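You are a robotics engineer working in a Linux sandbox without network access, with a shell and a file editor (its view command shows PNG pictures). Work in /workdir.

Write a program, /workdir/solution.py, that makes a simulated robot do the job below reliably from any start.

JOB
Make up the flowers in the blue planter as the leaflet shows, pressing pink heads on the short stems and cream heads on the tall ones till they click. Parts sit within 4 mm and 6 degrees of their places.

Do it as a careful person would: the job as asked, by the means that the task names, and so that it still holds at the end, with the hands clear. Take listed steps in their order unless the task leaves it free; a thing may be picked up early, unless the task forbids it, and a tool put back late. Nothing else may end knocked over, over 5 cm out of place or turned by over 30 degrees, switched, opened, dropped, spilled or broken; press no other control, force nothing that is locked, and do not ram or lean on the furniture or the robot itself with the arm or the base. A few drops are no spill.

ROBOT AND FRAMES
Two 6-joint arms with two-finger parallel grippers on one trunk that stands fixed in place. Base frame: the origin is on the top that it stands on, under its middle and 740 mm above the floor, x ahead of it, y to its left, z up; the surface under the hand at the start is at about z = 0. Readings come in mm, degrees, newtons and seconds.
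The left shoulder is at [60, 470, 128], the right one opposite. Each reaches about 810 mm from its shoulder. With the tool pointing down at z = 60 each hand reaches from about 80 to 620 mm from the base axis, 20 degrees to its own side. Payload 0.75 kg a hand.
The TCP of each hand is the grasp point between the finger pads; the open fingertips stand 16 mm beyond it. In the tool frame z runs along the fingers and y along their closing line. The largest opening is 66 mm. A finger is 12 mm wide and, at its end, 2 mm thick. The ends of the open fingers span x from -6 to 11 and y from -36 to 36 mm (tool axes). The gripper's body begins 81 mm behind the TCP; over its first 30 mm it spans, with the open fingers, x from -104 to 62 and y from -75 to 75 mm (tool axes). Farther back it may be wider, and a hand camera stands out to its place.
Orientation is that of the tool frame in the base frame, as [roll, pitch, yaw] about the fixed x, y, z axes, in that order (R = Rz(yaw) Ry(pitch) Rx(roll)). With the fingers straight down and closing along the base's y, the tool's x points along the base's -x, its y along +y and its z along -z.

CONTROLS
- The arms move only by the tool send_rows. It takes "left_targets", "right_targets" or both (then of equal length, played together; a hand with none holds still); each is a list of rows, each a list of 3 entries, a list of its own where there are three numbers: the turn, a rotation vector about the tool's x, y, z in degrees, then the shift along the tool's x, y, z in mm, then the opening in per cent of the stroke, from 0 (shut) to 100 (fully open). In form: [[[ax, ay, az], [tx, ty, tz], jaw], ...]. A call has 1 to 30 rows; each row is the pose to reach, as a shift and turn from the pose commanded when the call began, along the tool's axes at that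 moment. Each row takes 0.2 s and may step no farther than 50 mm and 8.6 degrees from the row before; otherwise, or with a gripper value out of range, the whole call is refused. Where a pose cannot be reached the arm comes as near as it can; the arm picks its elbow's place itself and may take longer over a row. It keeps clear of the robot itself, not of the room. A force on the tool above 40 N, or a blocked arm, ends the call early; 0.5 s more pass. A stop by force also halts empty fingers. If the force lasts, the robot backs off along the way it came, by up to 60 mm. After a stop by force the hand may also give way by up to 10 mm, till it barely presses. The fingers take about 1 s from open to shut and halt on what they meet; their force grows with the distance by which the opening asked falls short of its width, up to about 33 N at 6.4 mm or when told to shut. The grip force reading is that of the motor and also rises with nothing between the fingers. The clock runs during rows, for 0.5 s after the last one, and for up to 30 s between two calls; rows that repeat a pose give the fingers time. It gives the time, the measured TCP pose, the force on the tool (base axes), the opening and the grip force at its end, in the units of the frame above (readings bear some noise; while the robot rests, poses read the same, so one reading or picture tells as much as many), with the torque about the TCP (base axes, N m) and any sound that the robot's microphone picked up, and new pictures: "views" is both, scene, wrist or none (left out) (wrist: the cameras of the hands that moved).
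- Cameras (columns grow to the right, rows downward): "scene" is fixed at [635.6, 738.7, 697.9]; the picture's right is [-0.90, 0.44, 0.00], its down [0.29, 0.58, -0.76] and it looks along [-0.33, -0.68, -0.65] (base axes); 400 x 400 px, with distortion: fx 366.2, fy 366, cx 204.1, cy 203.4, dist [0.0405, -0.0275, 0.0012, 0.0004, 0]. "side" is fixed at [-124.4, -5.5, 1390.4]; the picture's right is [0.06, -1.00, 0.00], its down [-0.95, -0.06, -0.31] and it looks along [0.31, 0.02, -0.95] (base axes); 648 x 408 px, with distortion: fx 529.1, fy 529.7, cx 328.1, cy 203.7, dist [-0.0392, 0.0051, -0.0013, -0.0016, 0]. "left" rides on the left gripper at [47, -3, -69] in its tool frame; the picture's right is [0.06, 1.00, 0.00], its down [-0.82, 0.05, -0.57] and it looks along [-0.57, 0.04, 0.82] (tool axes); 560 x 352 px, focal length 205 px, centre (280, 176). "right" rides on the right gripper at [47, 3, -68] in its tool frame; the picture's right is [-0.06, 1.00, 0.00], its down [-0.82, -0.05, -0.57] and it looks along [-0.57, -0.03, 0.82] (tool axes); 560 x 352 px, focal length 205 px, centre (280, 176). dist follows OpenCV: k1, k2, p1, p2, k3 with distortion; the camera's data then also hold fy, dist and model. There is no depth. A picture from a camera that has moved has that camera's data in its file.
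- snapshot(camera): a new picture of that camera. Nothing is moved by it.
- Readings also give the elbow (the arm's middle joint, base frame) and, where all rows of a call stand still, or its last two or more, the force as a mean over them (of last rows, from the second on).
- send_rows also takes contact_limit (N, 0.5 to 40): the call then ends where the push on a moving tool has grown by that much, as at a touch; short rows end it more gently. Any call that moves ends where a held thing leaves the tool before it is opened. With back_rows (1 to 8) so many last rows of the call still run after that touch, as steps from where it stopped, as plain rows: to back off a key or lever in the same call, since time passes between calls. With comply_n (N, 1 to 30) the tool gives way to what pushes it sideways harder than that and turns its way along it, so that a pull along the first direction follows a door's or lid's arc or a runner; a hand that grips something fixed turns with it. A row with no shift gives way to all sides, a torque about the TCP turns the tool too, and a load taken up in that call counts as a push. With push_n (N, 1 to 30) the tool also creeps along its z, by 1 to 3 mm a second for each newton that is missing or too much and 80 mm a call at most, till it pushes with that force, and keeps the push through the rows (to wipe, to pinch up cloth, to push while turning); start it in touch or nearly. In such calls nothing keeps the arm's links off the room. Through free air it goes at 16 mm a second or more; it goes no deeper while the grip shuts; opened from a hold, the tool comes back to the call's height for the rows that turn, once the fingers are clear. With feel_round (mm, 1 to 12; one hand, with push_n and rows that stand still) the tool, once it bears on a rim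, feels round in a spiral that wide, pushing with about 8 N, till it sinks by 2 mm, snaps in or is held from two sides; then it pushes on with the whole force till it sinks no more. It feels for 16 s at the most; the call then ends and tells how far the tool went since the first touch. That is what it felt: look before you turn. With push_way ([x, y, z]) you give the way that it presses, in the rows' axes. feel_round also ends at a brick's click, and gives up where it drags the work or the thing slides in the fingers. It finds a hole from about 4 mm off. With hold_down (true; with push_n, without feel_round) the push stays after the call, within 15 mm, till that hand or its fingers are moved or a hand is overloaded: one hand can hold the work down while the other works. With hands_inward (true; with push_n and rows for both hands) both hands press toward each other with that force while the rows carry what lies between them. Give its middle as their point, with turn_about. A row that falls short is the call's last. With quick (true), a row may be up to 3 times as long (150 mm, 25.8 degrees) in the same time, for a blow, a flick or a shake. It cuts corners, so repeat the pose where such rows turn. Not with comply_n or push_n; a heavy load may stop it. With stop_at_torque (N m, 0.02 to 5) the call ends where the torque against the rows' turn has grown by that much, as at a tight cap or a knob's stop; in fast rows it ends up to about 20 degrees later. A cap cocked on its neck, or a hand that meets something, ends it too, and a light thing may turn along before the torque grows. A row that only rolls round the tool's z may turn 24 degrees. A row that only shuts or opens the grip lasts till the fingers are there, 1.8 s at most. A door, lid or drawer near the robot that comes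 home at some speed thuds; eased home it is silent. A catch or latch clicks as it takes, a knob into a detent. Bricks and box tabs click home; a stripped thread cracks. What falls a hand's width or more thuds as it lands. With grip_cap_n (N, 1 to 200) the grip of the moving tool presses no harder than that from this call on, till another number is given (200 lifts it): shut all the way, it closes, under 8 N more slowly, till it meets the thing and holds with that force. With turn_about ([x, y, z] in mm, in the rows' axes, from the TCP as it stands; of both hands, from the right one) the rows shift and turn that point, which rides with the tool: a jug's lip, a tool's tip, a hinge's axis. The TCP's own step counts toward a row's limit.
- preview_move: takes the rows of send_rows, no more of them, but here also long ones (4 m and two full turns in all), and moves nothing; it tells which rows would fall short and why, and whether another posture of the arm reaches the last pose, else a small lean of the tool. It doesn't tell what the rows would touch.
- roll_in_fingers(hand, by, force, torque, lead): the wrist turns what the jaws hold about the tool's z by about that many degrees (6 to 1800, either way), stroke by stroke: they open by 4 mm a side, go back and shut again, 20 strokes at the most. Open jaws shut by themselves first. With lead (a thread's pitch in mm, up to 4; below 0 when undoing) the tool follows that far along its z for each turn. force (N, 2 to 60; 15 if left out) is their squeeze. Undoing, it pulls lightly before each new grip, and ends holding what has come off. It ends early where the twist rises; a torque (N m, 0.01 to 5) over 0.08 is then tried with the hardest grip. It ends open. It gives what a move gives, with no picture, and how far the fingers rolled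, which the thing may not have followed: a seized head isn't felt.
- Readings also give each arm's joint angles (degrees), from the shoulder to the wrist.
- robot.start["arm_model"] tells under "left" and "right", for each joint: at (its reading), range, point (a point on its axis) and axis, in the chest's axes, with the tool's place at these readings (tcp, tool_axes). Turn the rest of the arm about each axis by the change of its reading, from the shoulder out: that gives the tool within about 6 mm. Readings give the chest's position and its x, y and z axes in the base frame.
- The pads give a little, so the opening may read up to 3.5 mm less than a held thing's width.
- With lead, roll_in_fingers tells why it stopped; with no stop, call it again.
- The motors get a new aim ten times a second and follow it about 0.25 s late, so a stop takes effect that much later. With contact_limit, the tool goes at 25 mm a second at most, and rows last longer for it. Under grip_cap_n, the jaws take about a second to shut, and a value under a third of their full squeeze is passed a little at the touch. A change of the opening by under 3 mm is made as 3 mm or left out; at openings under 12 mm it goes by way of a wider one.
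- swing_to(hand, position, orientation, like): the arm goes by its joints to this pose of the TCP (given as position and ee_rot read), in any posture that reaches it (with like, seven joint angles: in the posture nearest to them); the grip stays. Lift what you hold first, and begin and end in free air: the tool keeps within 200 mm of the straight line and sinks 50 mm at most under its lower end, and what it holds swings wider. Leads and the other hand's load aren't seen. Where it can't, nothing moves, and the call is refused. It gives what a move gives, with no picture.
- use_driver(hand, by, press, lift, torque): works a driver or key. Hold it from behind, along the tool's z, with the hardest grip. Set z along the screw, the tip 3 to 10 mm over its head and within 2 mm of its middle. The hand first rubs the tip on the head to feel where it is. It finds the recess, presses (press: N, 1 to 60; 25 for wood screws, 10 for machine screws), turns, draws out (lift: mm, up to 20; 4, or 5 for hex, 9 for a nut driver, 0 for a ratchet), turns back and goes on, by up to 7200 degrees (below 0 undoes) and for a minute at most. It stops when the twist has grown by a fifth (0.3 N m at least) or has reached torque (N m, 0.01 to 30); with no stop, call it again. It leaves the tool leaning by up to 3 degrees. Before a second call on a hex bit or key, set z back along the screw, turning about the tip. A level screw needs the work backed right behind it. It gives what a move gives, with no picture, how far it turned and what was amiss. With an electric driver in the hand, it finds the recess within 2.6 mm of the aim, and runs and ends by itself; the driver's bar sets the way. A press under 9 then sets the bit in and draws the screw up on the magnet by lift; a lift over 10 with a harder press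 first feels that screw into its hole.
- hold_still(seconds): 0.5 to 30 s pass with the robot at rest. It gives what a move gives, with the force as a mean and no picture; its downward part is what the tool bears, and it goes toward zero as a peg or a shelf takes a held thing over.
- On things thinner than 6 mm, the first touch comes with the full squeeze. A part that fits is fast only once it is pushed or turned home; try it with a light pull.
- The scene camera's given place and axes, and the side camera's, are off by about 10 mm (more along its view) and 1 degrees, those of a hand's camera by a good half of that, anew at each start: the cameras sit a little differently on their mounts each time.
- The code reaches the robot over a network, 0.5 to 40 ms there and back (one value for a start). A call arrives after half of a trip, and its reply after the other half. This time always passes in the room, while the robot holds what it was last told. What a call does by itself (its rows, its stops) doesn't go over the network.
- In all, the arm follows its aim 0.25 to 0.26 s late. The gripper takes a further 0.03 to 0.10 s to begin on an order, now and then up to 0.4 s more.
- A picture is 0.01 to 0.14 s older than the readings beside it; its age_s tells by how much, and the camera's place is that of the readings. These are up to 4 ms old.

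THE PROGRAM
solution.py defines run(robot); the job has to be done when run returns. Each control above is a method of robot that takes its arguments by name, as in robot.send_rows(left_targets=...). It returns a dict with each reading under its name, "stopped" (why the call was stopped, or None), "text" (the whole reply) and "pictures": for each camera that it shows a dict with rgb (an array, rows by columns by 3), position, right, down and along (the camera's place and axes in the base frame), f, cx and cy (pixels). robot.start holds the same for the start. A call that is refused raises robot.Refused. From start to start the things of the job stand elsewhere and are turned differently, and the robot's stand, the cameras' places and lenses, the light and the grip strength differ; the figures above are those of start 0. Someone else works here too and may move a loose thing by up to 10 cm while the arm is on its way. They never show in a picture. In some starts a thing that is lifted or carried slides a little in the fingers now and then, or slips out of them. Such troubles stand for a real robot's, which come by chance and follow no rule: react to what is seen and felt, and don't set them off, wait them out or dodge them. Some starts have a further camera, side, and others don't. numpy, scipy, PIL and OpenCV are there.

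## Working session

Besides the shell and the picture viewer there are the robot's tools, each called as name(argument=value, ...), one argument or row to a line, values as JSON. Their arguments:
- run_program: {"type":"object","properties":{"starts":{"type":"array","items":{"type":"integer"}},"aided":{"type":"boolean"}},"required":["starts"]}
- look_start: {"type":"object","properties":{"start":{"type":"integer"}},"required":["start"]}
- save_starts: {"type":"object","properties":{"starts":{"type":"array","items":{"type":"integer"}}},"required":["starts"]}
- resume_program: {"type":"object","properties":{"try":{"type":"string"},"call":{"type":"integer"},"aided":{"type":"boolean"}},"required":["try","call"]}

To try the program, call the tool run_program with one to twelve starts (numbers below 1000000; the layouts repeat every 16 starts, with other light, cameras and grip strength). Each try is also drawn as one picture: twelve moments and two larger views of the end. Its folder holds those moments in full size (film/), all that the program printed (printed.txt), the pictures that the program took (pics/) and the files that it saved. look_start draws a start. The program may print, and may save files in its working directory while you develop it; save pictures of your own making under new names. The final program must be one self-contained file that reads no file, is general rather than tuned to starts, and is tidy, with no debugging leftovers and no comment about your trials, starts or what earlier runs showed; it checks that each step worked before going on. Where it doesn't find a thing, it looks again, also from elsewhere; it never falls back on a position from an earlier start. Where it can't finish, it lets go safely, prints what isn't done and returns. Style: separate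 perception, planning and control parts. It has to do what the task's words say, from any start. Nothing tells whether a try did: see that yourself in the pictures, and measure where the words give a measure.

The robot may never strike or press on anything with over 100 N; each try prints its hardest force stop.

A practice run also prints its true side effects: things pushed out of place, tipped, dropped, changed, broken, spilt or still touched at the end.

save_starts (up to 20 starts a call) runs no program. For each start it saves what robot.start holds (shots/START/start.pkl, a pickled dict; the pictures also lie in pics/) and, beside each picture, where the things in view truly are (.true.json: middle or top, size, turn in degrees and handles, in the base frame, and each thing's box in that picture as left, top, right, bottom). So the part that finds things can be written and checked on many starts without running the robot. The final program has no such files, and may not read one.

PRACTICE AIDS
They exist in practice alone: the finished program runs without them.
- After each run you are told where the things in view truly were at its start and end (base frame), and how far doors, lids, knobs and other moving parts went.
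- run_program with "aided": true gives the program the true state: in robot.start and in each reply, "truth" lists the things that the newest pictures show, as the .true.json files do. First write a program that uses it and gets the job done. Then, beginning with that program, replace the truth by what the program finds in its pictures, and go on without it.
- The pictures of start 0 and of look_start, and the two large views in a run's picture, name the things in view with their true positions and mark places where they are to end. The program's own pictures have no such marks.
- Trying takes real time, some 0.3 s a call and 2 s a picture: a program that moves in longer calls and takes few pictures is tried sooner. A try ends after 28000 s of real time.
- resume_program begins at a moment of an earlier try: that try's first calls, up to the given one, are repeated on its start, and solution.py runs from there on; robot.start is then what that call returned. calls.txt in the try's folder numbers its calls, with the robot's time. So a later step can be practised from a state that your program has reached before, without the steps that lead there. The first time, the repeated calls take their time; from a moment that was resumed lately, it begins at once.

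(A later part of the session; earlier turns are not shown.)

View /workdir/v/b.png

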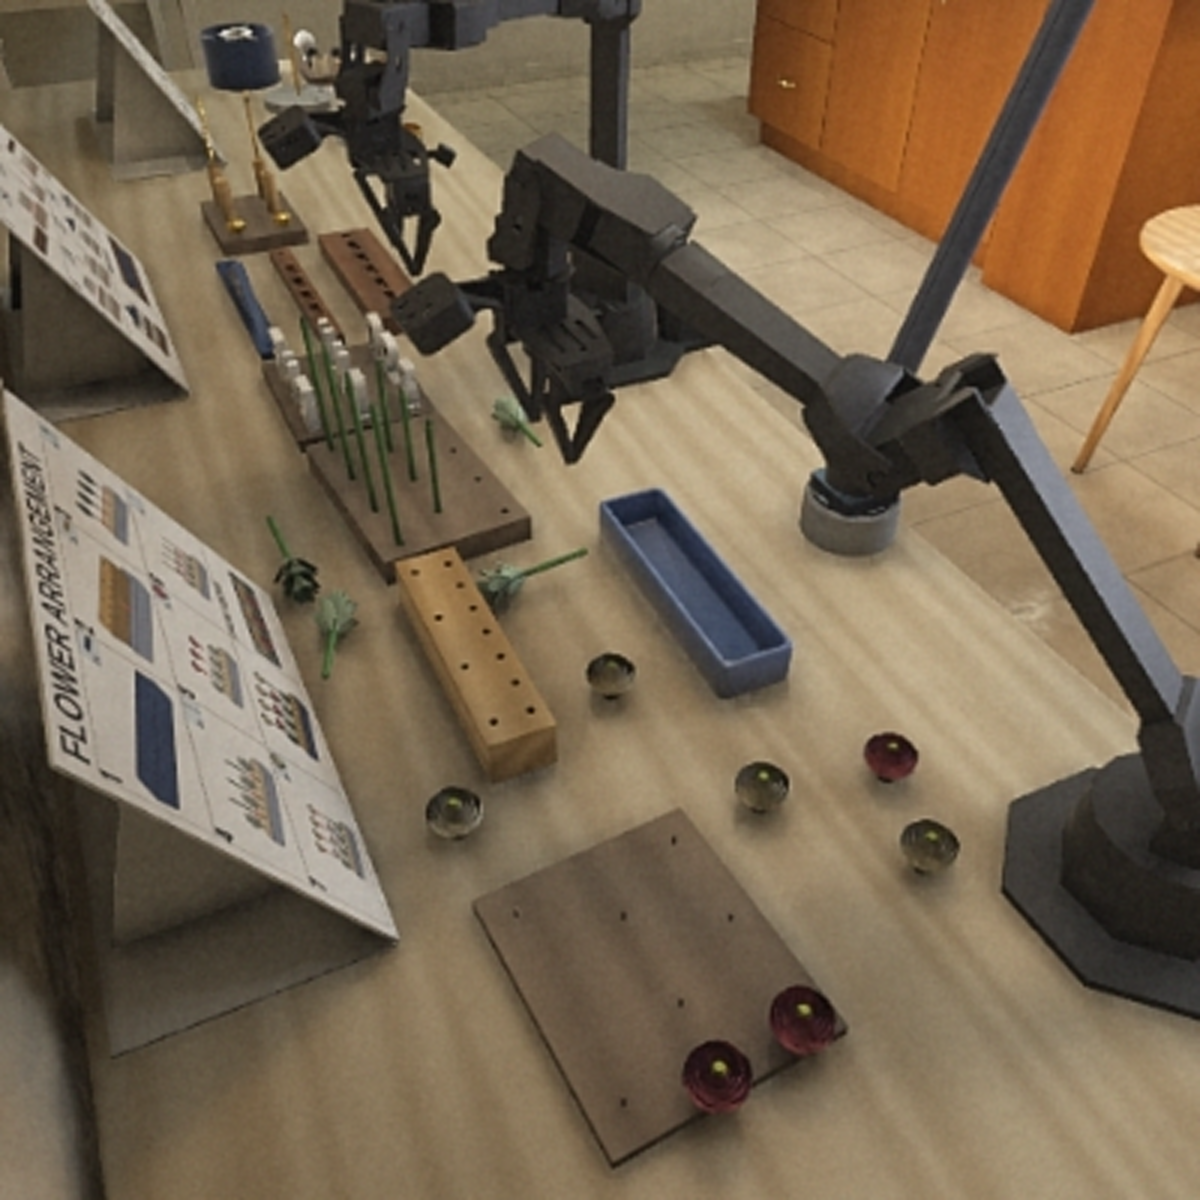

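View /workdir/v/c.png

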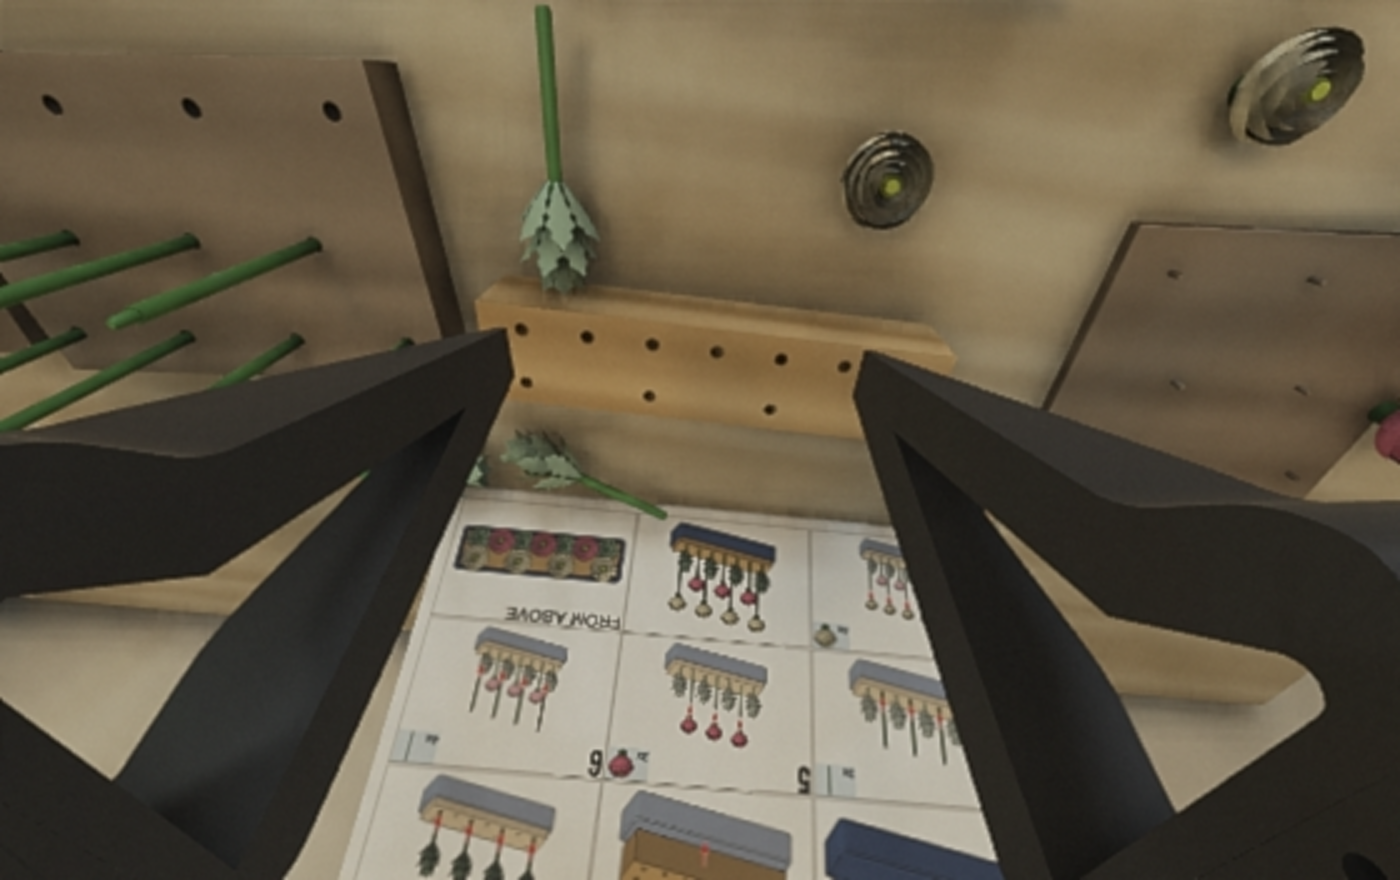

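View /workdir/v/d.png

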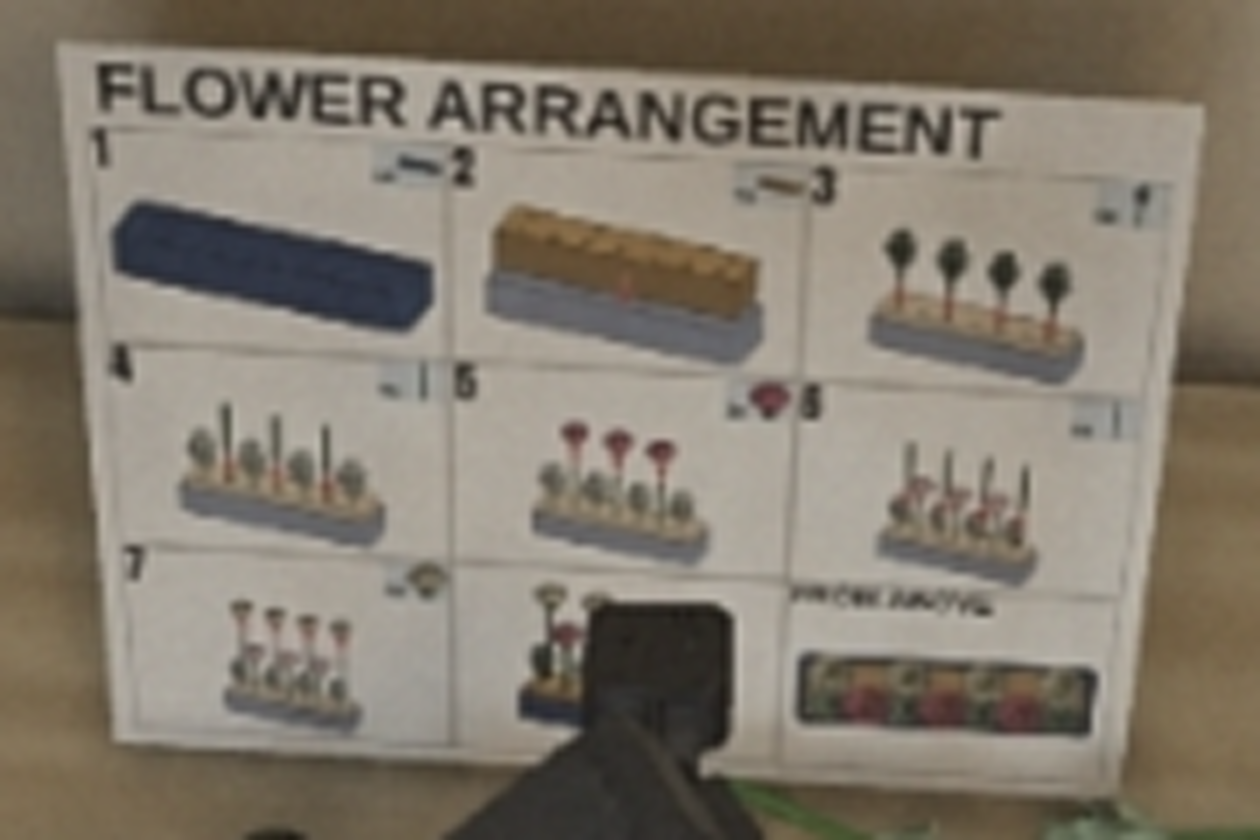

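```bash
cd /workdir; python3 - <<'E'
import cv2,numpy as np,json,pickle
for g in range(4):
    ims=[cv2.resize(cv2.imread(f'shots/{i}/pics/000_side.png'),None,fx=1.5,fy=1.5,interpolation=cv2.INTER_CUBIC) for i in range(g*4,g*4+4)]
    print([i.shape for i in ims])
    h=max(i.shape[0] for i in ims);w=max(i.shape[1] for i in ims)
    ims=[cv2.copyMakeBorder(i,0,h-i.shape[0],0,w-i.shape[1],0) for i in ims]
    cv2.imwrite(f'v/g{g}.png',np.vstack([np.hstack(ims[:2]),np.hstack(ims[2:])]))
for i in range(16):
    d=pickle.load(open(f'shots/{i}/start.pkl','rb'))
    print('==',i,d['left_position'],d['right_position'],d['chest position'],d['arm_model']['left']['point'][1],d['arm_model']['right']['point'][1], {c:(p['rgb'].shape,p['f'],np.round(p['position'])) for c,p in d['pictures'].items()})
    seen={}
    for c in ['side','scene','left','right']:
        for t in json.load(open(f'shots/{i}/pics/000_{c}.true.json'))['things']:
            seen[(t['name'],tuple(t['centre']))]=t
    for k,t in sorted(seen.items()):
        print('  ',t['name'],t['centre'],t['size'],t['yaw'],t['tilt'],t['foot_top_z'])
E
```

```text
[(612, 972, 3), (612, 972, 3), (612, 972, 3), (612, 972, 3)]
[(612, 972, 3), (612, 972, 3), (612, 972, 3), (612, 972, 3)]
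[(612, 972, 3), (612, 972, 3), (612, 972, 3), (612, 972, 3)]
[(612, 972, 3), (612, 972, 3), (612, 972, 3), (612, 972, 3)]
== 0 [352.8, 37.0, 230.3] [361.5, -301.5, 254.1] [-0.1, -0.0, 128.0] [60.0, 470.0, 0.0] [60.0, -470.0, 0.0] {'scene': ((400, 400, 3), 366.2, array([636., 739., 698.])), 'right': ((352, 560, 3), 204.7, array([ 315., -299.,  323.])), 'left': ((352, 560, 3), 204.7, array([306.,  34., 298.])), 'side': ((408, 648, 3), 529.1, array([-124.,   -6., 1390.]))}
   blue stoneware planter [212.0, 35.0, 22.0] [272.0, 74.0, 44.0] -92.0 0 [0.0, 44.0]
   drilled oak block [437.0, 46.0, 25.0] [256.0, 58.0, 50.0] -91.0 0 [0.0, 50.0]
   leaf sprig [250.0, -300.0, 26.0] [45.0, 45.0, 122.0] 5.0 97 [-13.0, 65.0]
   leaf sprig [344.0, -43.0, 26.0] [45.0, 45.0, 122.0] 87.0 97 [-7.0, 59.0]
   leaf sprig [541.0, -31.0, 26.0] [45.0, 45.0, 122.0] -13.0 97 [-13.0, 65.0]
   leaf sprig [550.0, -167.0, 26.0] [45.0, 45.0, 122.0] -177.0 97 [-4.0, 56.0]
   pink flower head [171.0, 300.0, 20.0] [43.0, 42.0, 40.0] 136.0 0 [0.0, 40.0]
   pink flower head [366.0, 465.0, 30.0] [43.0, 42.0, 40.0] 89.0 0 [10.0, 50.0]
   pink flower head [433.0, 474.0, 30.0] [43.0, 42.0, 40.0] 81.0 0 [10.0, 50.0]
   short flower stem [393.0, -172.0, 73.0] [7.0, 7.0, 134.0] -86.0 0 [6.0, 140.0]
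   short flower stem [398.0, -237.0, 73.0] [7.0, 7.0, 134.0] -86.0 0 [6.0, 140.0]
   short flower stem [403.0, -303.0, 73.0] [7.0, 7.0, 134.0] -86.0 0 [6.0, 140.0]
   tall flower stem [448.0, -137.0, 97.0] [7.0, 7.0, 181.0] -86.0 2 [6.0, 187.0]
   tall flower stem [453.0, -203.0, 97.0] [7.0, 7.0, 181.0] -86.0 2 [6.0, 187.0]
   tall flower stem [458.0, -268.0, 97.0] [7.0, 7.0, 181.0] -86.0 2 [6.0, 187.0]
   tall flower stem [463.0, -333.0, 97.0] [7.0, 7.0, 181.0] -86.0 2 [6.0, 187.0]
== 1 [329.2, 132.3, 228.9] [315.4, -161.8, 230.2] [0.1, 0.0, 127.9] [60.0, 470.0, 0.0] [60.0, -470.0, 0.0] {'scene': ((400, 400, 3), 319.5, array([  76., -488.,  942.])), 'right': ((352, 560, 3), 204.7, array([ 269., -158.,  299.])), 'left': ((352, 560, 3), 204.7, array([283., 128., 297.])), 'side': ((408, 648, 3), 432.6, array([ 610.,  328., 1156.]))}
   blue stoneware planter [227.0, 124.0, 22.0] [272.0, 74.0, 44.0] -101.0 0 [0.0, 44.0]
   drilled oak block [474.0, 70.0, 25.0] [256.0, 58.0, 50.0] -112.0 0 [0.0, 50.0]
   leaf sprig [116.0, -206.0, 26.0] [45.0, 45.0, 122.0] -99.0 97 [-11.0, 64.0]
   leaf sprig [324.0, -160.0, 26.0] [45.0, 45.0, 122.0] 100.0 97 [-4.0, 57.0]
   leaf sprig [394.0, -316.0, 39.0] [45.0, 45.0, 122.0] 54.0 69 [-9.0, 87.0]
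   leaf sprig [733.0, -204.0, 16.0] [45.0, 45.0, 122.0] -90.0 78 [-24.0, 56.0]
   pink flower head [237.0, 562.0, 20.0] [43.0, 42.0, 40.0] 61.0 0 [0.0, 40.0]
   pink flower head [319.0, 411.0, 30.0] [43.0, 42.0, 40.0] 21.0 0 [10.0, 50.0]
   pink flower head [336.0, 120.0, 20.0] [43.0, 42.0, 40.0] -105.0 0 [0.0, 40.0]
   short flower stem [458.0, -134.0, 73.0] [7.0, 7.0, 134.0] -89.0 0 [6.0, 140.0]
   short flower stem [459.0, -200.0, 73.0] [7.0, 7.0, 134.0] -89.0 0 [6.0, 140.0]
   short flower stem [460.0, -266.0, 73.0] [7.0, 7.0, 134.0] -89.0 0 [6.0, 140.0]
   tall flower stem [515.0, -102.0, 97.0] [7.0, 7.0, 181.0] -89.0 2 [6.0, 187.0]
   tall flower stem [516.0, -168.0, 97.0] [7.0, 7.0, 181.0] -89.0 2 [6.0, 187.0]
   tall flower stem [517.0, -234.0, 97.0] [7.0, 7.0, 181.0] -89.0 2 [6.0, 187.0]
   tall flower stem [518.0, -299.0, 97.0] [7.0, 7.0, 181.0] -89.0 2 [6.0, 187.0]
== 2 [290.1, 13.9, 227.3] [345.4, -312.8, 301.1] [-0.1, -0.1, 128.0] [60.0, 470.0, 0.0] [60.0, -470.0, 0.0] {'scene': ((400, 400, 3), 344.4, array([-141., -463.,  864.])), 'right': ((352, 560, 3), 204.7, array([ 299., -309.,  370.])), 'left': ((352, 560, 3), 204.7, array([243.,  10., 296.])), 'side': ((408, 648, 3), 529.1, array([-157.,  -39., 1406.]))}
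   blue stoneware planter [167.0, 45.0, 22.0] [272.0, 74.0, 44.0] -87.0 0 [0.0, 44.0]
   drilled oak block [353.0, 16.0, 25.0] [256.0, 58.0, 50.0] -100.0 0 [0.0, 50.0]
   leaf sprig [98.0, -268.0, 26.0] [45.0, 45.0, 122.0] 133.0 97 [-4.0, 56.0]
   leaf sprig [214.0, -149.0, 26.0] [45.0, 45.0, 122.0] -129.0 97 [-11.0, 64.0]
   leaf sprig [471.0, -235.0, 26.0] [45.0, 45.0, 122.0] -176.0 97 [-7.0, 59.0]
   leaf sprig [480.0, -115.0, 26.0] [45.0, 45.0, 122.0] 37.0 97 [-12.0, 64.0]
   pink flower head [174.0, 237.0, 20.0] [43.0, 42.0, 40.0] 160.0 0 [0.0, 40.0]
   pink flower head [427.0, 197.0, 30.0] [43.0, 42.0, 40.0] -161.0 0 [10.0, 50.0]
   pink flower head [544.0, 297.0, 20.0] [43.0, 42.0, 40.0] -82.0 0 [0.0, 40.0]
   short flower stem [355.0, -336.0, 73.0] [7.0, 7.0, 134.0] -90.0 0 [6.0, 140.0]
   short flower stem [355.0, -270.0, 73.0] [7.0, 7.0, 134.0] -90.0 0 [6.0, 140.0]
   short flower stem [355.0, -204.0, 73.0] [7.0, 7.0, 134.0] -90.0 0 [6.0, 140.0]
   tall flower stem [413.0, -371.0, 97.0] [7.0, 7.0, 181.0] -90.0 2 [6.0, 187.0]
   tall flower stem [413.0, -306.0, 97.0] [7.0, 7.0, 181.0] -90.0 2 [6.0, 187.0]
   tall flower stem [413.0, -240.0, 97.0] [7.0, 7.0, 181.0] -90.0 2 [6.0, 187.0]
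   tall flower stem [413.0, -174.0, 97.0] [7.0, 7.0, 181.0] -90.0 2 [6.0, 187.0]
== 3 [350.2, 54.2, 227.9] [338.5, -245.6, 274.7] [0.0, 0.1, 128.0] [60.0, 470.0, 0.0] [60.0, -470.0, 0.0] {'scene': ((400, 400, 3), 373.6, array([668., 701., 690.])), 'right': ((352, 560, 3), 204.7, array([ 292., -242.,  344.])), 'left': ((352, 560, 3), 204.7, array([304.,  50., 296.])), 'side': ((408, 648, 3), 431.5, array([ -60.,   38., 1042.]))}
   blue stoneware planter [231.0, 8.0, 22.0] [272.0, 74.0, 44.0] -109.0 0 [0.0, 44.0]
   drilled oak block [466.0, 39.0, 25.0] [256.0, 58.0, 50.0] 94.0 0 [0.0, 50.0]
   leaf sprig [164.0, -257.0, 26.0] [45.0, 45.0, 122.0] -6.0 97 [-7.0, 60.0]
   leaf sprig [280.0, -4.0, 34.0] [45.0, 45.0, 122.0] 12.0 109 [-12.0, 80.0]
   leaf sprig [317.0, -316.0, 33.0] [45.0, 45.0, 122.0] -27.0 59 [-25.0, 91.0]
   leaf sprig [573.0, -271.0, 26.0] [45.0, 45.0, 122.0] 136.0 97 [-10.0, 62.0]
   pink flower head [188.0, 243.0, 20.0] [43.0, 42.0, 40.0] 20.0 0 [0.0, 40.0]
   pink flower head [438.0, 340.0, 30.0] [43.0, 42.0, 40.0] -115.0 0 [10.0, 50.0]
   pink flower head [614.0, 286.0, 20.0] [43.0, 42.0, 40.0] -155.0 0 [0.0, 40.0]
   short flower stem [405.0, -336.0, 73.0] [7.0, 7.0, 134.0] -90.0 0 [6.0, 140.0]
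   short flower stem [405.0, -270.0, 73.0] [7.0, 7.0, 134.0] -90.0 0 [6.0, 140.0]
   short flower stem [405.0, -204.0, 73.0] [7.0, 7.0, 134.0] -90.0 0 [6.0, 140.0]
   tall flower stem [463.0, -371.0, 97.0] [7.0, 7.0, 181.0] -90.0 2 [6.0, 187.0]
   tall flower stem [463.0, -306.0, 97.0] [7.0, 7.0, 181.0] -90.0 2 [6.0, 187.0]
   tall flower stem [463.0, -240.0, 97.0] [7.0, 7.0, 181.0] -90.0 2 [6.0, 187.0]
   tall flower stem [463.0, -174.0, 97.0] [7.0, 7.0, 181.0] -90.0 2 [6.0, 187.0]
== 4 [370.1, 286.1, 230.0] [342.2, -92.0, 228.1] [0.0, -0.1, 128.0] [60.0, 470.0, 0.0] [60.0, -470.0, 0.0] {'scene': ((400, 400, 3), 383.7, array([ 656., -346.,  887.])), 'right': ((352, 560, 3), 204.7, array([296., -89., 298.])), 'left': ((352, 560, 3), 204.7, array([323., 283., 298.])), 'side': ((408, 648, 3), 371.7, array([ 116.,  443., 1144.]))}
   blue stoneware planter [285.0, 270.0, 22.0] [272.0, 74.0, 44.0] -90.0 0 [0.0, 44.0]
   drilled oak block [505.0, 256.0, 25.0] [256.0, 58.0, 50.0] -99.0 0 [0.0, 50.0]
   leaf sprig [169.0, -145.0, 26.0] [45.0, 45.0, 122.0] -164.0 97 [-4.0, 56.0]
   leaf sprig [385.0, 179.0, 26.0] [45.0, 45.0, 122.0] 56.0 97 [-6.0, 58.0]
   leaf sprig [558.0, -7.0, 26.0] [45.0, 45.0, 122.0] -91.0 97 [-5.0, 57.0]
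   leaf sprig [567.0, -105.0, 26.0] [45.0, 45.0, 122.0] -25.0 97 [-5.0, 58.0]
   pink flower head [405.0, 512.0, 30.0] [43.0, 42.0, 40.0] -59.0 0 [10.0, 50.0]
   pink flower head [474.0, 531.0, 30.0] [43.0, 42.0, 40.0] -10.0 0 [10.0, 50.0]
   pink flower head [539.0, 604.0, 20.0] [43.0, 42.0, 40.0] 24.0 0 [0.0, 40.0]
   short flower stem [405.0, -86.0, 73.0] [7.0, 7.0, 134.0] -90.0 0 [6.0, 140.0]
   short flower stem [405.0, -20.0, 73.0] [7.0, 7.0, 134.0] -90.0 0 [6.0, 140.0]
   short flower stem [405.0, 46.0, 73.0] [7.0, 7.0, 134.0] -90.0 0 [6.0, 140.0]
   tall flower stem [463.0, -121.0, 97.0] [7.0, 7.0, 181.0] -90.0 2 [6.0, 187.0]
   tall flower stem [463.0, -55.0, 97.0] [7.0, 7.0, 181.0] -90.0 2 [6.0, 187.0]
   tall flower stem [463.0, 11.0, 97.0] [7.0, 7.0, 181.0] -90.0 2 [6.0, 187.0]
   tall flower stem [463.0, 77.0, 97.0] [7.0, 7.0, 181.0] -90.0 2 [6.0, 187.0]
== 5 [308.6, 174.6, 272.3] [341.2, -95.7, 229.0] [-0.1, -0.1, 128.0] [60.0, 470.0, 0.0] [60.0, -470.0, 0.0] {'scene': ((400, 400, 3), 539.8, array([-718., 1200., 1203.])), 'right': ((352, 560, 3), 204.7, array([295., -93., 298.])), 'left': ((352, 560, 3), 204.7, array([262., 172., 341.])), 'side': ((408, 648, 3), 367.9, array([ 558.,  418., 1131.]))}
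   blue stoneware planter [185.0, 256.0, 22.0] [272.0, 74.0, 44.0] 7.0 0 [0.0, 44.0]
   drilled oak block [462.0, 142.0, 25.0] [256.0, 58.0, 50.0] 117.0 0 [0.0, 50.0]
   leaf sprig [168.0, -146.0, 26.0] [45.0, 45.0, 122.0] 46.0 97 [-11.0, 64.0]
   leaf sprig [275.0, 102.0, 26.0] [45.0, 45.0, 122.0] 119.0 97 [-13.0, 65.0]
   leaf sprig [320.0, -168.0, 55.0] [45.0, 45.0, 122.0] -63.0 97 [16.0, 94.0]
   leaf sprig [598.0, -138.0, 26.0] [45.0, 45.0, 122.0] -63.0 97 [-12.0, 64.0]
   pink flower head [195.0, 391.0, 20.0] [43.0, 42.0, 40.0] 174.0 0 [0.0, 40.0]
   pink flower head [398.0, 619.0, 20.0] [43.0, 42.0, 40.0] 7.0 0 [0.0, 40.0]
   pink flower head [450.0, 416.0, 30.0] [43.0, 42.0, 40.0] -82.0 0 [10.0, 50.0]
   short flower stem [405.0, -186.0, 73.0] [7.0, 7.0, 134.0] -90.0 0 [6.0, 140.0]
   short flower stem [405.0, -120.0, 73.0] [7.0, 7.0, 134.0] -90.0 0 [6.0, 140.0]
   short flower stem [405.0, -54.0, 73.0] [7.0, 7.0, 134.0] -90.0 0 [6.0, 140.0]
   tall flower stem [463.0, -221.0, 97.0] [7.0, 7.0, 181.0] -90.0 2 [6.0, 187.0]
   tall flower stem [463.0, -155.0, 97.0] [7.0, 7.0, 181.0] -90.0 2 [6.0, 187.0]
   tall flower stem [463.0, -89.0, 97.0] [7.0, 7.0, 181.0] -90.0 2 [6.0, 187.0]
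   tall flower stem [463.0, -23.0, 97.0] [7.0, 7.0, 181.0] -90.0 2 [6.0, 187.0]
== 6 [319.3, 154.1, 229.8] [333.5, -119.8, 229.5] [-0.1, 0.1, 128.0] [60.0, 470.0, 0.0] [60.0, -470.0, 0.0] {'scene': ((400, 400, 3), 539.8, array([-519., 1140., 1399.])), 'right': ((352, 560, 3), 204.7, array([ 286., -116.,  299.])), 'left': ((352, 560, 3), 204.7, array([273., 150., 298.])), 'side': ((408, 648, 3), 359.7, array([ 557.,  -97., 1145.]))}
   blue stoneware planter [190.0, 47.0, 22.0] [272.0, 74.0, 44.0] 83.0 0 [0.0, 44.0]
   drilled oak block [312.0, 97.0, 25.0] [256.0, 58.0, 50.0] 99.0 0 [0.0, 50.0]
   leaf sprig [267.0, -294.0, 15.0] [45.0, 45.0, 122.0] 63.0 79 [-24.0, 54.0]
   leaf sprig [460.0, 79.0, 15.0] [45.0, 45.0, 122.0] 83.0 79 [-24.0, 54.0]
   leaf sprig [463.0, -121.0, 26.0] [45.0, 45.0, 122.0] -176.0 97 [-4.0, 57.0]
   leaf sprig [592.0, -241.0, 26.0] [45.0, 45.0, 122.0] 20.0 97 [-4.0, 56.0]
   pink flower head [167.0, 258.0, 20.0] [43.0, 42.0, 40.0] -161.0 0 [0.0, 40.0]
   pink flower head [342.0, 429.0, 30.0] [43.0, 42.0, 40.0] 82.0 0 [10.0, 50.0]
   pink flower head [559.0, 439.0, 20.0] [43.0, 42.0, 40.0] -136.0 0 [0.0, 40.0]
   short flower stem [355.0, -236.0, 73.0] [7.0, 7.0, 134.0] -90.0 0 [6.0, 140.0]
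   short flower stem [355.0, -170.0, 73.0] [7.0, 7.0, 134.0] -90.0 0 [6.0, 140.0]
   short flower stem [355.0, -104.0, 73.0] [7.0, 7.0, 134.0] -90.0 0 [6.0, 140.0]
   tall flower stem [413.0, -271.0, 97.0] [7.0, 7.0, 181.0] -90.0 2 [6.0, 187.0]
   tall flower stem [413.0, -205.0, 97.0] [7.0, 7.0, 181.0] -90.0 2 [6.0, 187.0]
   tall flower stem [413.0, -139.0, 97.0] [7.0, 7.0, 181.0] -90.0 2 [6.0, 187.0]
   tall flower stem [413.0, -73.0, 97.0] [7.0, 7.0, 181.0] -90.0 2 [6.0, 187.0]
== 7 [344.4, 83.9, 252.1] [353.7, -223.4, 229.6] [-0.1, 0.1, 127.9] [60.0, 470.0, 0.0] [60.0, -470.0, 0.0] {'scene': ((400, 400, 3), 380.4, array([  71., -598.,  830.])), 'right': ((352, 560, 3), 204.7, array([ 308., -220.,  299.])), 'left': ((352, 560, 3), 204.7, array([297.,  80., 320.])), 'side': ((408, 648, 3), 325.2, array([ 315.,  428., 1084.]))}
   blue stoneware planter [331.0, 88.0, 22.0] [272.0, 74.0, 44.0] -84.0 0 [0.0, 44.0]
   drilled oak block [479.0, 60.0, 25.0] [256.0, 58.0, 50.0] -97.0 0 [0.0, 50.0]
   leaf sprig [149.0, -64.0, 26.0] [45.0, 45.0, 122.0] -142.0 97 [-4.0, 56.0]
   leaf sprig [202.0, -318.0, 26.0] [45.0, 45.0, 122.0] -136.0 97 [-4.0, 57.0]
   leaf sprig [260.0, -143.0, 26.0] [45.0, 45.0, 122.0] -34.0 97 [-4.0, 56.0]
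   leaf sprig [518.0, -167.0, 26.0] [45.0, 45.0, 122.0] 19.0 97 [-7.0, 60.0]
   pink flower head [240.0, 361.0, 20.0] [43.0, 42.0, 40.0] 81.0 0 [0.0, 40.0]
   pink flower head [324.0, 351.0, 30.0] [43.0, 42.0, 40.0] -162.0 0 [10.0, 50.0]
   pink flower head [364.0, 519.0, 20.0] [43.0, 42.0, 40.0] 164.0 0 [0.0, 40.0]
   short flower stem [405.0, -286.0, 73.0] [7.0, 7.0, 134.0] -90.0 0 [6.0, 140.0]
   short flower stem [405.0, -220.0, 73.0] [7.0, 7.0, 134.0] -90.0 0 [6.0, 140.0]
   short flower stem [405.0, -154.0, 73.0] [7.0, 7.0, 134.0] -90.0 0 [6.0, 140.0]
   tall flower stem [463.0, -321.0, 97.0] [7.0, 7.0, 181.0] -90.0 2 [6.0, 187.0]
   tall flower stem [463.0, -256.0, 97.0] [7.0, 7.0, 181.0] -90.0 2 [6.0, 187.0]
   tall flower stem [463.0, -190.0, 97.0] [7.0, 7.0, 181.0] -90.0 2 [6.0, 187.0]
   tall flower stem [463.0, -124.0, 97.0] [7.0, 7.0, 181.0] -90.0 2 [6.0, 187.0]
== 8 [396.6, 470.3, 261.7] [304.8, -396.0, 266.7] [-0.1, -0.0, 128.1] [60.0, 470.0, 0.0] [60.0, -470.0, 0.0] {'scene': ((400, 400, 3), 391.2, array([-163.,  545.,  988.])), 'right': ((352, 560, 3), 204.7, array([ 258., -392.,  336.])), 'left': ((352, 560, 3), 204.7, array([350., 467., 330.])), 'side': ((408, 648, 3), 529.1, array([-257.,  -26., 1475.]))}
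   blue stoneware planter [125.0, 56.0, 22.0] [272.0, 74.0, 44.0] 84.0 0 [0.0, 44.0]
   drilled oak block [385.0, 20.0, 25.0] [256.0, 58.0, 50.0] -90.0 0 [0.0, 50.0]
   leaf sprig [101.0, -265.0, 26.0] [45.0, 45.0, 122.0] -24.0 97 [-4.0, 56.0]
   leaf sprig [273.0, 3.0, 26.0] [45.0, 45.0, 122.0] -143.0 97 [-4.0, 57.0]
   leaf sprig [472.0, -139.0, 26.0] [45.0, 45.0, 122.0] 175.0 97 [-4.0, 56.0]
   leaf sprig [508.0, -329.0, 26.0] [45.0, 45.0, 122.0] -179.0 97 [-7.0, 60.0]
   pink flower head [217.0, 373.0, 20.0] [43.0, 42.0, 40.0] 19.0 0 [0.0, 40.0]
   pink flower head [283.0, 109.0, 20.0] [43.0, 42.0, 40.0] -7.0 0 [0.0, 40.0]
   pink flower head [345.0, 277.0, 30.0] [43.0, 42.0, 40.0] -33.0 0 [10.0, 50.0]
   short flower stem [355.0, -336.0, 73.0] [7.0, 7.0, 134.0] -90.0 0 [6.0, 140.0]
   short flower stem [355.0, -270.0, 73.0] [7.0, 7.0, 134.0] -90.0 0 [6.0, 140.0]
   short flower stem [355.0, -204.0, 73.0] [7.0, 7.0, 134.0] -90.0 0 [6.0, 140.0]
   tall flower stem [413.0, -371.0, 97.0] [7.0, 7.0, 181.0] -90.0 2 [6.0, 187.0]
   tall flower stem [413.0, -306.0, 97.0] [7.0, 7.0, 181.0] -90.0 2 [6.0, 187.0]
   tall flower stem [413.0, -240.0, 97.0] [7.0, 7.0, 181.0] -90.0 2 [6.0, 187.0]
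   tall flower stem [413.0, -174.0, 97.0] [7.0, 7.0, 181.0] -90.0 2 [6.0, 187.0]
== 9 [337.1, 110.4, 228.2] [312.1, -167.5, 259.9] [-0.2, -0.1, 128.0] [60.0, 470.0, 0.0] [60.0, -470.0, 0.0] {'scene': ((400, 400, 3), 539.8, array([ 671., 1252.,  952.])), 'right': ((352, 560, 3), 204.7, array([ 264., -164.,  329.])), 'left': ((352, 560, 3), 204.7, array([291., 107., 296.])), 'side': ((408, 648, 3), 512.8, array([ -42.,  449., 1458.]))}
   blue stoneware planter [334.0, 116.0, 22.0] [272.0, 74.0, 44.0] -91.0 0 [0.0, 44.0]
   drilled oak block [435.0, 120.0, 25.0] [256.0, 58.0, 50.0] -90.0 0 [0.0, 50.0]
   leaf sprig [142.0, -148.0, 26.0] [45.0, 45.0, 122.0] 35.0 97 [-12.0, 65.0]
   leaf sprig [221.0, -256.0, 26.0] [45.0, 45.0, 122.0] 104.0 97 [-4.0, 56.0]
   leaf sprig [514.0, -14.0, 25.0] [45.0, 45.0, 122.0] -143.0 97 [-9.0, 60.0]
   leaf sprig [600.0, -238.0, 26.0] [45.0, 45.0, 122.0] -21.0 97 [-12.0, 64.0]
   pink flower head [244.0, 194.0, 20.0] [43.0, 42.0, 40.0] 75.0 0 [0.0, 40.0]
   pink flower head [393.0, 388.0, 30.0] [43.0, 42.0, 40.0] 76.0 0 [10.0, 50.0]
   pink flower head [422.0, 486.0, 30.0] [43.0, 42.0, 40.0] -3.0 0 [10.0, 50.0]
   short flower stem [405.0, -236.0, 73.0] [7.0, 7.0, 134.0] -90.0 0 [6.0, 140.0]
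   short flower stem [405.0, -170.0, 73.0] [7.0, 7.0, 134.0] -90.0 0 [6.0, 140.0]
   short flower stem [405.0, -104.0, 73.0] [7.0, 7.0, 134.0] -90.0 0 [6.0, 140.0]
   tall flower stem [463.0, -271.0, 97.0] [7.0, 7.0, 181.0] -90.0 2 [6.0, 187.0]
   tall flower stem [463.0, -205.0, 97.0] [7.0, 7.0, 181.0] -90.0 2 [6.0, 187.0]
   tall flower stem [463.0, -139.0, 97.0] [7.0, 7.0, 181.0] -90.0 2 [6.0, 187.0]
   tall flower stem [463.0, -73.0, 97.0] [7.0, 7.0, 181.0] -90.0 2 [6.0, 187.0]
== 10 [290.0, 11.9, 227.3] [272.1, -226.6, 329.8] [0.3, 0.0, 128.0] [60.0, 470.0, 0.0] [60.0, -470.0, 0.0] {'scene': ((400, 400, 3), 369.6, array([-231.,  449.,  981.])), 'right': ((352, 560, 3), 204.7, array([ 225., -224.,  399.])), 'left': ((352, 560, 3), 204.7, array([244.,   8., 296.])), 'side': ((408, 648, 3), 355.6, array([ 219., -114., 1187.]))}
   blue stoneware planter [143.0, 5.0, 22.0] [272.0, 74.0, 44.0] 79.0 0 [0.0, 44.0]
   drilled oak block [382.0, 10.0, 25.0] [256.0, 58.0, 50.0] 139.0 0 [0.0, 50.0]
   leaf sprig [173.0, -264.0, 26.0] [45.0, 45.0, 122.0] 153.0 97 [-12.0, 64.0]
   leaf sprig [288.0, -379.0, 55.0] [45.0, 45.0, 122.0] -18.0 97 [21.0, 90.0]
   leaf sprig [478.0, -239.0, 25.0] [45.0, 45.0, 122.0] 178.0 97 [-14.0, 64.0]
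   leaf sprig [514.0, -350.0, 26.0] [45.0, 45.0, 122.0] -7.0 97 [-4.0, 56.0]
   pink flower head [86.0, 294.0, 20.0] [43.0, 42.0, 40.0] 144.0 0 [0.0, 40.0]
   pink flower head [94.0, 194.0, 20.0] [43.0, 42.0, 40.0] -26.0 0 [0.0, 40.0]
   pink flower head [516.0, 395.0, 20.0] [43.0, 42.0, 40.0] 65.0 0 [0.0, 40.0]
   short flower stem [355.0, -336.0, 73.0] [7.0, 7.0, 134.0] -90.0 0 [6.0, 140.0]
   short flower stem [355.0, -270.0, 73.0] [7.0, 7.0, 134.0] -90.0 0 [6.0, 140.0]
   short flower stem [355.0, -204.0, 73.0] [7.0, 7.0, 134.0] -90.0 0 [6.0, 140.0]
   tall flower stem [413.0, -371.0, 97.0] [7.0, 7.0, 181.0] -90.0 2 [6.0, 187.0]
   tall flower stem [413.0, -306.0, 97.0] [7.0, 7.0, 181.0] -90.0 2 [6.0, 187.0]
   tall flower stem [413.0, -240.0, 97.0] [7.0, 7.0, 181.0] -90.0 2 [6.0, 187.0]
   tall flower stem [413.0, -174.0, 97.0] [7.0, 7.0, 181.0] -90.0 2 [6.0, 187.0]
== 11 [396.3, 469.9, 272.3] [263.2, -370.3, 278.3] [0.2, -0.2, 128.0] [60.0, 470.0, 0.0] [60.0, -470.0, 0.0] {'scene': ((400, 400, 3), 335.4, array([ 133., -616.,  884.])), 'right': ((352, 560, 3), 204.7, array([ 217., -368.,  348.])), 'left': ((352, 560, 3), 204.7, array([350., 467., 341.])), 'side': ((408, 648, 3), 347.1, array([  10.,  258., 1077.]))}
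   blue stoneware planter [165.0, 59.0, 22.0] [272.0, 74.0, 44.0] 84.0 0 [0.0, 44.0]
   drilled oak block [423.0, -33.0, 25.0] [256.0, 58.0, 50.0] -89.0 0 [0.0, 50.0]
   leaf sprig [165.0, -336.0, 26.0] [45.0, 45.0, 122.0] 11.0 97 [-13.0, 65.0]
   leaf sprig [288.0, -106.0, 26.0] [45.0, 45.0, 122.0] 155.0 97 [-8.0, 61.0]
   leaf sprig [525.0, -311.0, 26.0] [45.0, 45.0, 122.0] -172.0 97 [-4.0, 56.0]
   leaf sprig [530.0, 2.0, 26.0] [45.0, 45.0, 122.0] 154.0 97 [-4.0, 56.0]
   pink flower head [234.0, 394.0, 20.0] [43.0, 42.0, 40.0] -92.0 0 [0.0, 40.0]
   pink flower head [531.0, 231.0, 20.0] [43.0, 42.0, 40.0] -113.0 0 [0.0, 40.0]
   pink flower head [534.0, 134.0, 20.0] [43.0, 42.0, 40.0] 67.0 0 [0.0, 40.0]
   short flower stem [405.0, -386.0, 73.0] [7.0, 7.0, 134.0] -90.0 0 [6.0, 140.0]
   short flower stem [405.0, -320.0, 73.0] [7.0, 7.0, 134.0] -90.0 0 [6.0, 140.0]
   short flower stem [405.0, -254.0, 73.0] [7.0, 7.0, 134.0] -90.0 0 [6.0, 140.0]
   tall flower stem [463.0, -421.0, 97.0] [7.0, 7.0, 181.0] -90.0 2 [6.0, 187.0]
   tall flower stem [463.0, -355.0, 97.0] [7.0, 7.0, 181.0] -90.0 2 [6.0, 187.0]
   tall flower stem [463.0, -289.0, 97.0] [7.0, 7.0, 181.0] -90.0 2 [6.0, 187.0]
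   tall flower stem [463.0, -223.0, 97.0] [7.0, 7.0, 181.0] -90.0 2 [6.0, 187.0]
== 12 [290.8, 4.2, 236.8] [259.4, -328.6, 332.6] [-0.1, -0.1, 127.9] [60.0, 470.0, 0.0] [60.0, -470.0, 0.0] {'scene': ((400, 400, 3), 539.8, array([-197.,  567., 1239.])), 'right': ((352, 560, 3), 204.7, array([ 212., -325.,  402.])), 'left': ((352, 560, 3), 204.7, array([244.,   1., 305.])), 'side': ((408, 648, 3), 382.7, array([ 281.,   44., 1124.]))}
   blue stoneware planter [185.0, -30.0, 22.0] [272.0, 74.0, 44.0] -90.0 0 [0.0, 44.0]
   drilled oak block [335.0, -30.0, 25.0] [256.0, 58.0, 50.0] -90.0 0 [0.0, 50.0]
   leaf sprig [-2.0, -194.0, 26.0] [45.0, 45.0, 122.0] 101.0 97 [-4.0, 56.0]
   leaf sprig [223.0, -25.0, 48.0] [45.0, 45.0, 122.0] 53.0 129 [-15.0, 111.0]
   leaf sprig [418.0, 125.0, 30.0] [45.0, 45.0, 122.0] -91.0 103 [-15.0, 75.0]
   leaf sprig [512.0, -324.0, 26.0] [45.0, 45.0, 122.0] -16.0 97 [-4.0, 56.0]
   pink flower head [69.0, 192.0, 20.0] [43.0, 42.0, 40.0] 18.0 0 [0.0, 40.0]
   pink flower head [92.0, 24.0, 20.0] [43.0, 42.0, 40.0] 161.0 0 [0.0, 40.0]
   pink flower head [418.0, -40.0, 20.0] [43.0, 42.0, 40.0] 0.0 0 [0.0, 40.0]
   short flower stem [297.0, -375.0, 73.0] [7.0, 7.0, 134.0] -95.0 0 [6.0, 140.0]
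   short flower stem [303.0, -309.0, 73.0] [7.0, 7.0, 134.0] -95.0 0 [6.0, 140.0]
   short flower stem [308.0, -243.0, 73.0] [7.0, 7.0, 134.0] -95.0 0 [6.0, 140.0]
   tall flower stem [352.0, -414.0, 97.0] [7.0, 7.0, 181.0] -95.0 2 [6.0, 187.0]
   tall flower stem [357.0, -349.0, 97.0] [7.0, 7.0, 181.0] -95.0 2 [6.0, 187.0]
   tall flower stem [363.0, -284.0, 97.0] [7.0, 7.0, 181.0] -95.0 2 [6.0, 187.0]
   tall flower stem [368.0, -218.0, 97.0] [7.0, 7.0, 181.0] -95.0 2 [6.0, 187.0]
== 13 [320.6, 151.8, 286.3] [329.5, -715.3, 222.6] [-0.0, -0.1, 128.2] [60.0, 470.0, 0.0] [60.0, -470.0, 0.0] {'scene': ((400, 400, 3), 352.3, array([  97.,  492., 1055.])), 'right': ((352, 560, 3), 204.7, array([ 285., -714.,  293.])), 'left': ((352, 560, 3), 204.7, array([273., 148., 354.])), 'side': ((408, 648, 3), 324.4, array([ 315.,  -24., 1257.]))}
   blue stoneware planter [151.0, 160.0, 22.0] [272.0, 74.0, 44.0] 171.0 0 [0.0, 44.0]
   drilled oak block [402.0, 86.0, 25.0] [256.0, 58.0, 50.0] -96.0 0 [0.0, 50.0]
   leaf sprig [89.0, -117.0, 26.0] [45.0, 45.0, 122.0] 17.0 97 [-12.0, 65.0]
   leaf sprig [216.0, -83.0, 26.0] [45.0, 45.0, 122.0] -157.0 97 [-4.0, 56.0]
   leaf sprig [356.0, -100.0, 34.0] [45.0, 45.0, 122.0] 117.0 108 [-16.0, 83.0]
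   leaf sprig [590.0, -293.0, 26.0] [45.0, 45.0, 122.0] -56.0 97 [-12.0, 65.0]
   pink flower head [294.0, 389.0, 30.0] [43.0, 42.0, 40.0] -126.0 0 [10.0, 50.0]
   pink flower head [305.0, 453.0, 30.0] [43.0, 42.0, 40.0] -98.0 0 [10.0, 50.0]
   pink flower head [369.0, 330.0, 30.0] [43.0, 42.0, 40.0] -111.0 0 [10.0, 50.0]
   short flower stem [405.0, -286.0, 73.0] [7.0, 7.0, 134.0] -90.0 0 [6.0, 140.0]
   short flower stem [405.0, -220.0, 73.0] [7.0, 7.0, 134.0] -90.0 0 [6.0, 140.0]
   short flower stem [405.0, -154.0, 73.0] [7.0, 7.0, 134.0] -90.0 0 [6.0, 140.0]
   tall flower stem [463.0, -321.0, 97.0] [7.0, 7.0, 181.0] -90.0 2 [6.0, 187.0]
   tall flower stem [463.0, -256.0, 97.0] [7.0, 7.0, 181.0] -90.0 2 [6.0, 187.0]
   tall flower stem [463.0, -190.0, 97.0] [7.0, 7.0, 181.0] -90.0 2 [6.0, 187.0]
   tall flower stem [463.0, -124.0, 97.0] [7.0, 7.0, 181.0] -90.0 2 [6.0, 187.0]
== 14 [342.5, 90.1, 234.1] [313.3, -165.0, 236.5] [0.0, -0.1, 128.0] [60.0, 470.0, 0.0] [60.0, -470.0, 0.0] {'scene': ((400, 400, 3), 539.8, array([-455., 1318., 1175.])), 'right': ((352, 560, 3), 204.7, array([ 268., -162.,  306.])), 'left': ((352, 560, 3), 204.7, array([296.,  86., 302.])), 'side': ((408, 648, 3), 529.1, array([ 434.,   92., 1487.]))}
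   blue stoneware planter [235.0, 120.0, 22.0] [272.0, 74.0, 44.0] -90.0 0 [0.0, 44.0]
   drilled oak block [429.0, 100.0, 25.0] [256.0, 58.0, 50.0] -83.0 0 [0.0, 50.0]
   leaf sprig [108.0, -16.0, 26.0] [45.0, 45.0, 122.0] -12.0 97 [-4.0, 56.0]
   leaf sprig [124.0, -215.0, 26.0] [45.0, 45.0, 122.0] -152.0 97 [-12.0, 64.0]
   leaf sprig [286.0, -257.0, 41.0] [45.0, 45.0, 122.0] -60.0 72 [-9.0, 90.0]
   leaf sprig [537.0, -188.0, 26.0] [45.0, 45.0, 122.0] 166.0 97 [-10.0, 63.0]
   pink flower head [331.0, 204.0, 20.0] [43.0, 42.0, 40.0] -165.0 0 [0.0, 40.0]
   pink flower head [401.0, 515.0, 20.0] [43.0, 42.0, 40.0] 11.0 0 [0.0, 40.0]
   pink flower head [513.0, 404.0, 20.0] [43.0, 42.0, 40.0] -142.0 0 [0.0, 40.0]
   short flower stem [352.0, -261.0, 73.0] [7.0, 7.0, 134.0] -90.0 0 [6.0, 140.0]
   short flower stem [352.0, -195.0, 73.0] [7.0, 7.0, 134.0] -90.0 0 [6.0, 140.0]
   short flower stem [352.0, -129.0, 73.0] [7.0, 7.0, 134.0] -90.0 0 [6.0, 140.0]
   tall flower stem [409.0, -164.0, 97.0] [7.0, 7.0, 181.0] -90.0 2 [6.0, 187.0]
   tall flower stem [409.0, -98.0, 97.0] [7.0, 7.0, 181.0] -90.0 2 [6.0, 187.0]
   tall flower stem [410.0, -295.0, 97.0] [7.0, 7.0, 181.0] -90.0 2 [6.0, 187.0]
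   tall flower stem [410.0, -230.0, 97.0] [7.0, 7.0, 181.0] -90.0 2 [6.0, 187.0]
== 15 [289.2, 26.5, 228.0] [396.4, -469.5, 226.1] [0.0, -0.0, 127.9] [60.0, 470.0, 0.0] [60.0, -470.0, 0.0] {'scene': ((400, 400, 3), 539.8, array([-794., 1101., 1014.])), 'right': ((352, 560, 3), 204.7, array([ 349., -467.,  296.])), 'left': ((352, 560, 3), 204.7, array([243.,  23., 296.])), 'side': ((408, 648, 3), 529.1, array([ -97.,  197., 1462.]))}
   blue stoneware planter [195.0, -115.0, 22.0] [272.0, 74.0, 44.0] 105.0 0 [0.0, 44.0]
   drilled oak block [353.0, 70.0, 25.0] [256.0, 58.0, 50.0] 87.0 0 [0.0, 50.0]
   leaf sprig [303.0, -259.0, 25.0] [45.0, 45.0, 122.0] 6.0 97 [-14.0, 64.0]
   leaf sprig [529.0, -172.0, 25.0] [45.0, 45.0, 122.0] 180.0 97 [-14.0, 64.0]
   leaf sprig [537.0, -94.0, 26.0] [45.0, 45.0, 122.0] -131.0 97 [-12.0, 65.0]
   leaf sprig [602.0, -305.0, 26.0] [45.0, 45.0, 122.0] 11.0 97 [-12.0, 64.0]
   pink flower head [190.0, 519.0, 20.0] [43.0, 42.0, 40.0] -35.0 0 [0.0, 40.0]
   pink flower head [223.0, 161.0, 20.0] [43.0, 42.0, 40.0] 7.0 0 [0.0, 40.0]
   pink flower head [453.0, 58.0, 20.0] [43.0, 42.0, 40.0] 85.0 0 [0.0, 40.0]
   short flower stem [405.0, -286.0, 73.0] [7.0, 7.0, 134.0] -90.0 0 [6.0, 140.0]
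   short flower stem [405.0, -220.0, 73.0] [7.0, 7.0, 134.0] -90.0 0 [6.0, 140.0]
   short flower stem [405.0, -154.0, 73.0] [7.0, 7.0, 134.0] -90.0 0 [6.0, 140.0]
   tall flower stem [463.0, -321.0, 97.0] [7.0, 7.0, 181.0] -90.0 2 [6.0, 187.0]
   tall flower stem [463.0, -256.0, 97.0] [7.0, 7.0, 181.0] -90.0 2 [6.0, 187.0]
   tall flower stem [463.0, -190.0, 97.0] [7.0, 7.0, 181.0] -90.0 2 [6.0, 187.0]
   tall flower stem [463.0, -124.0, 97.0] [7.0, 7.0, 181.0] -90.0 2 [6.0, 187.0]
```

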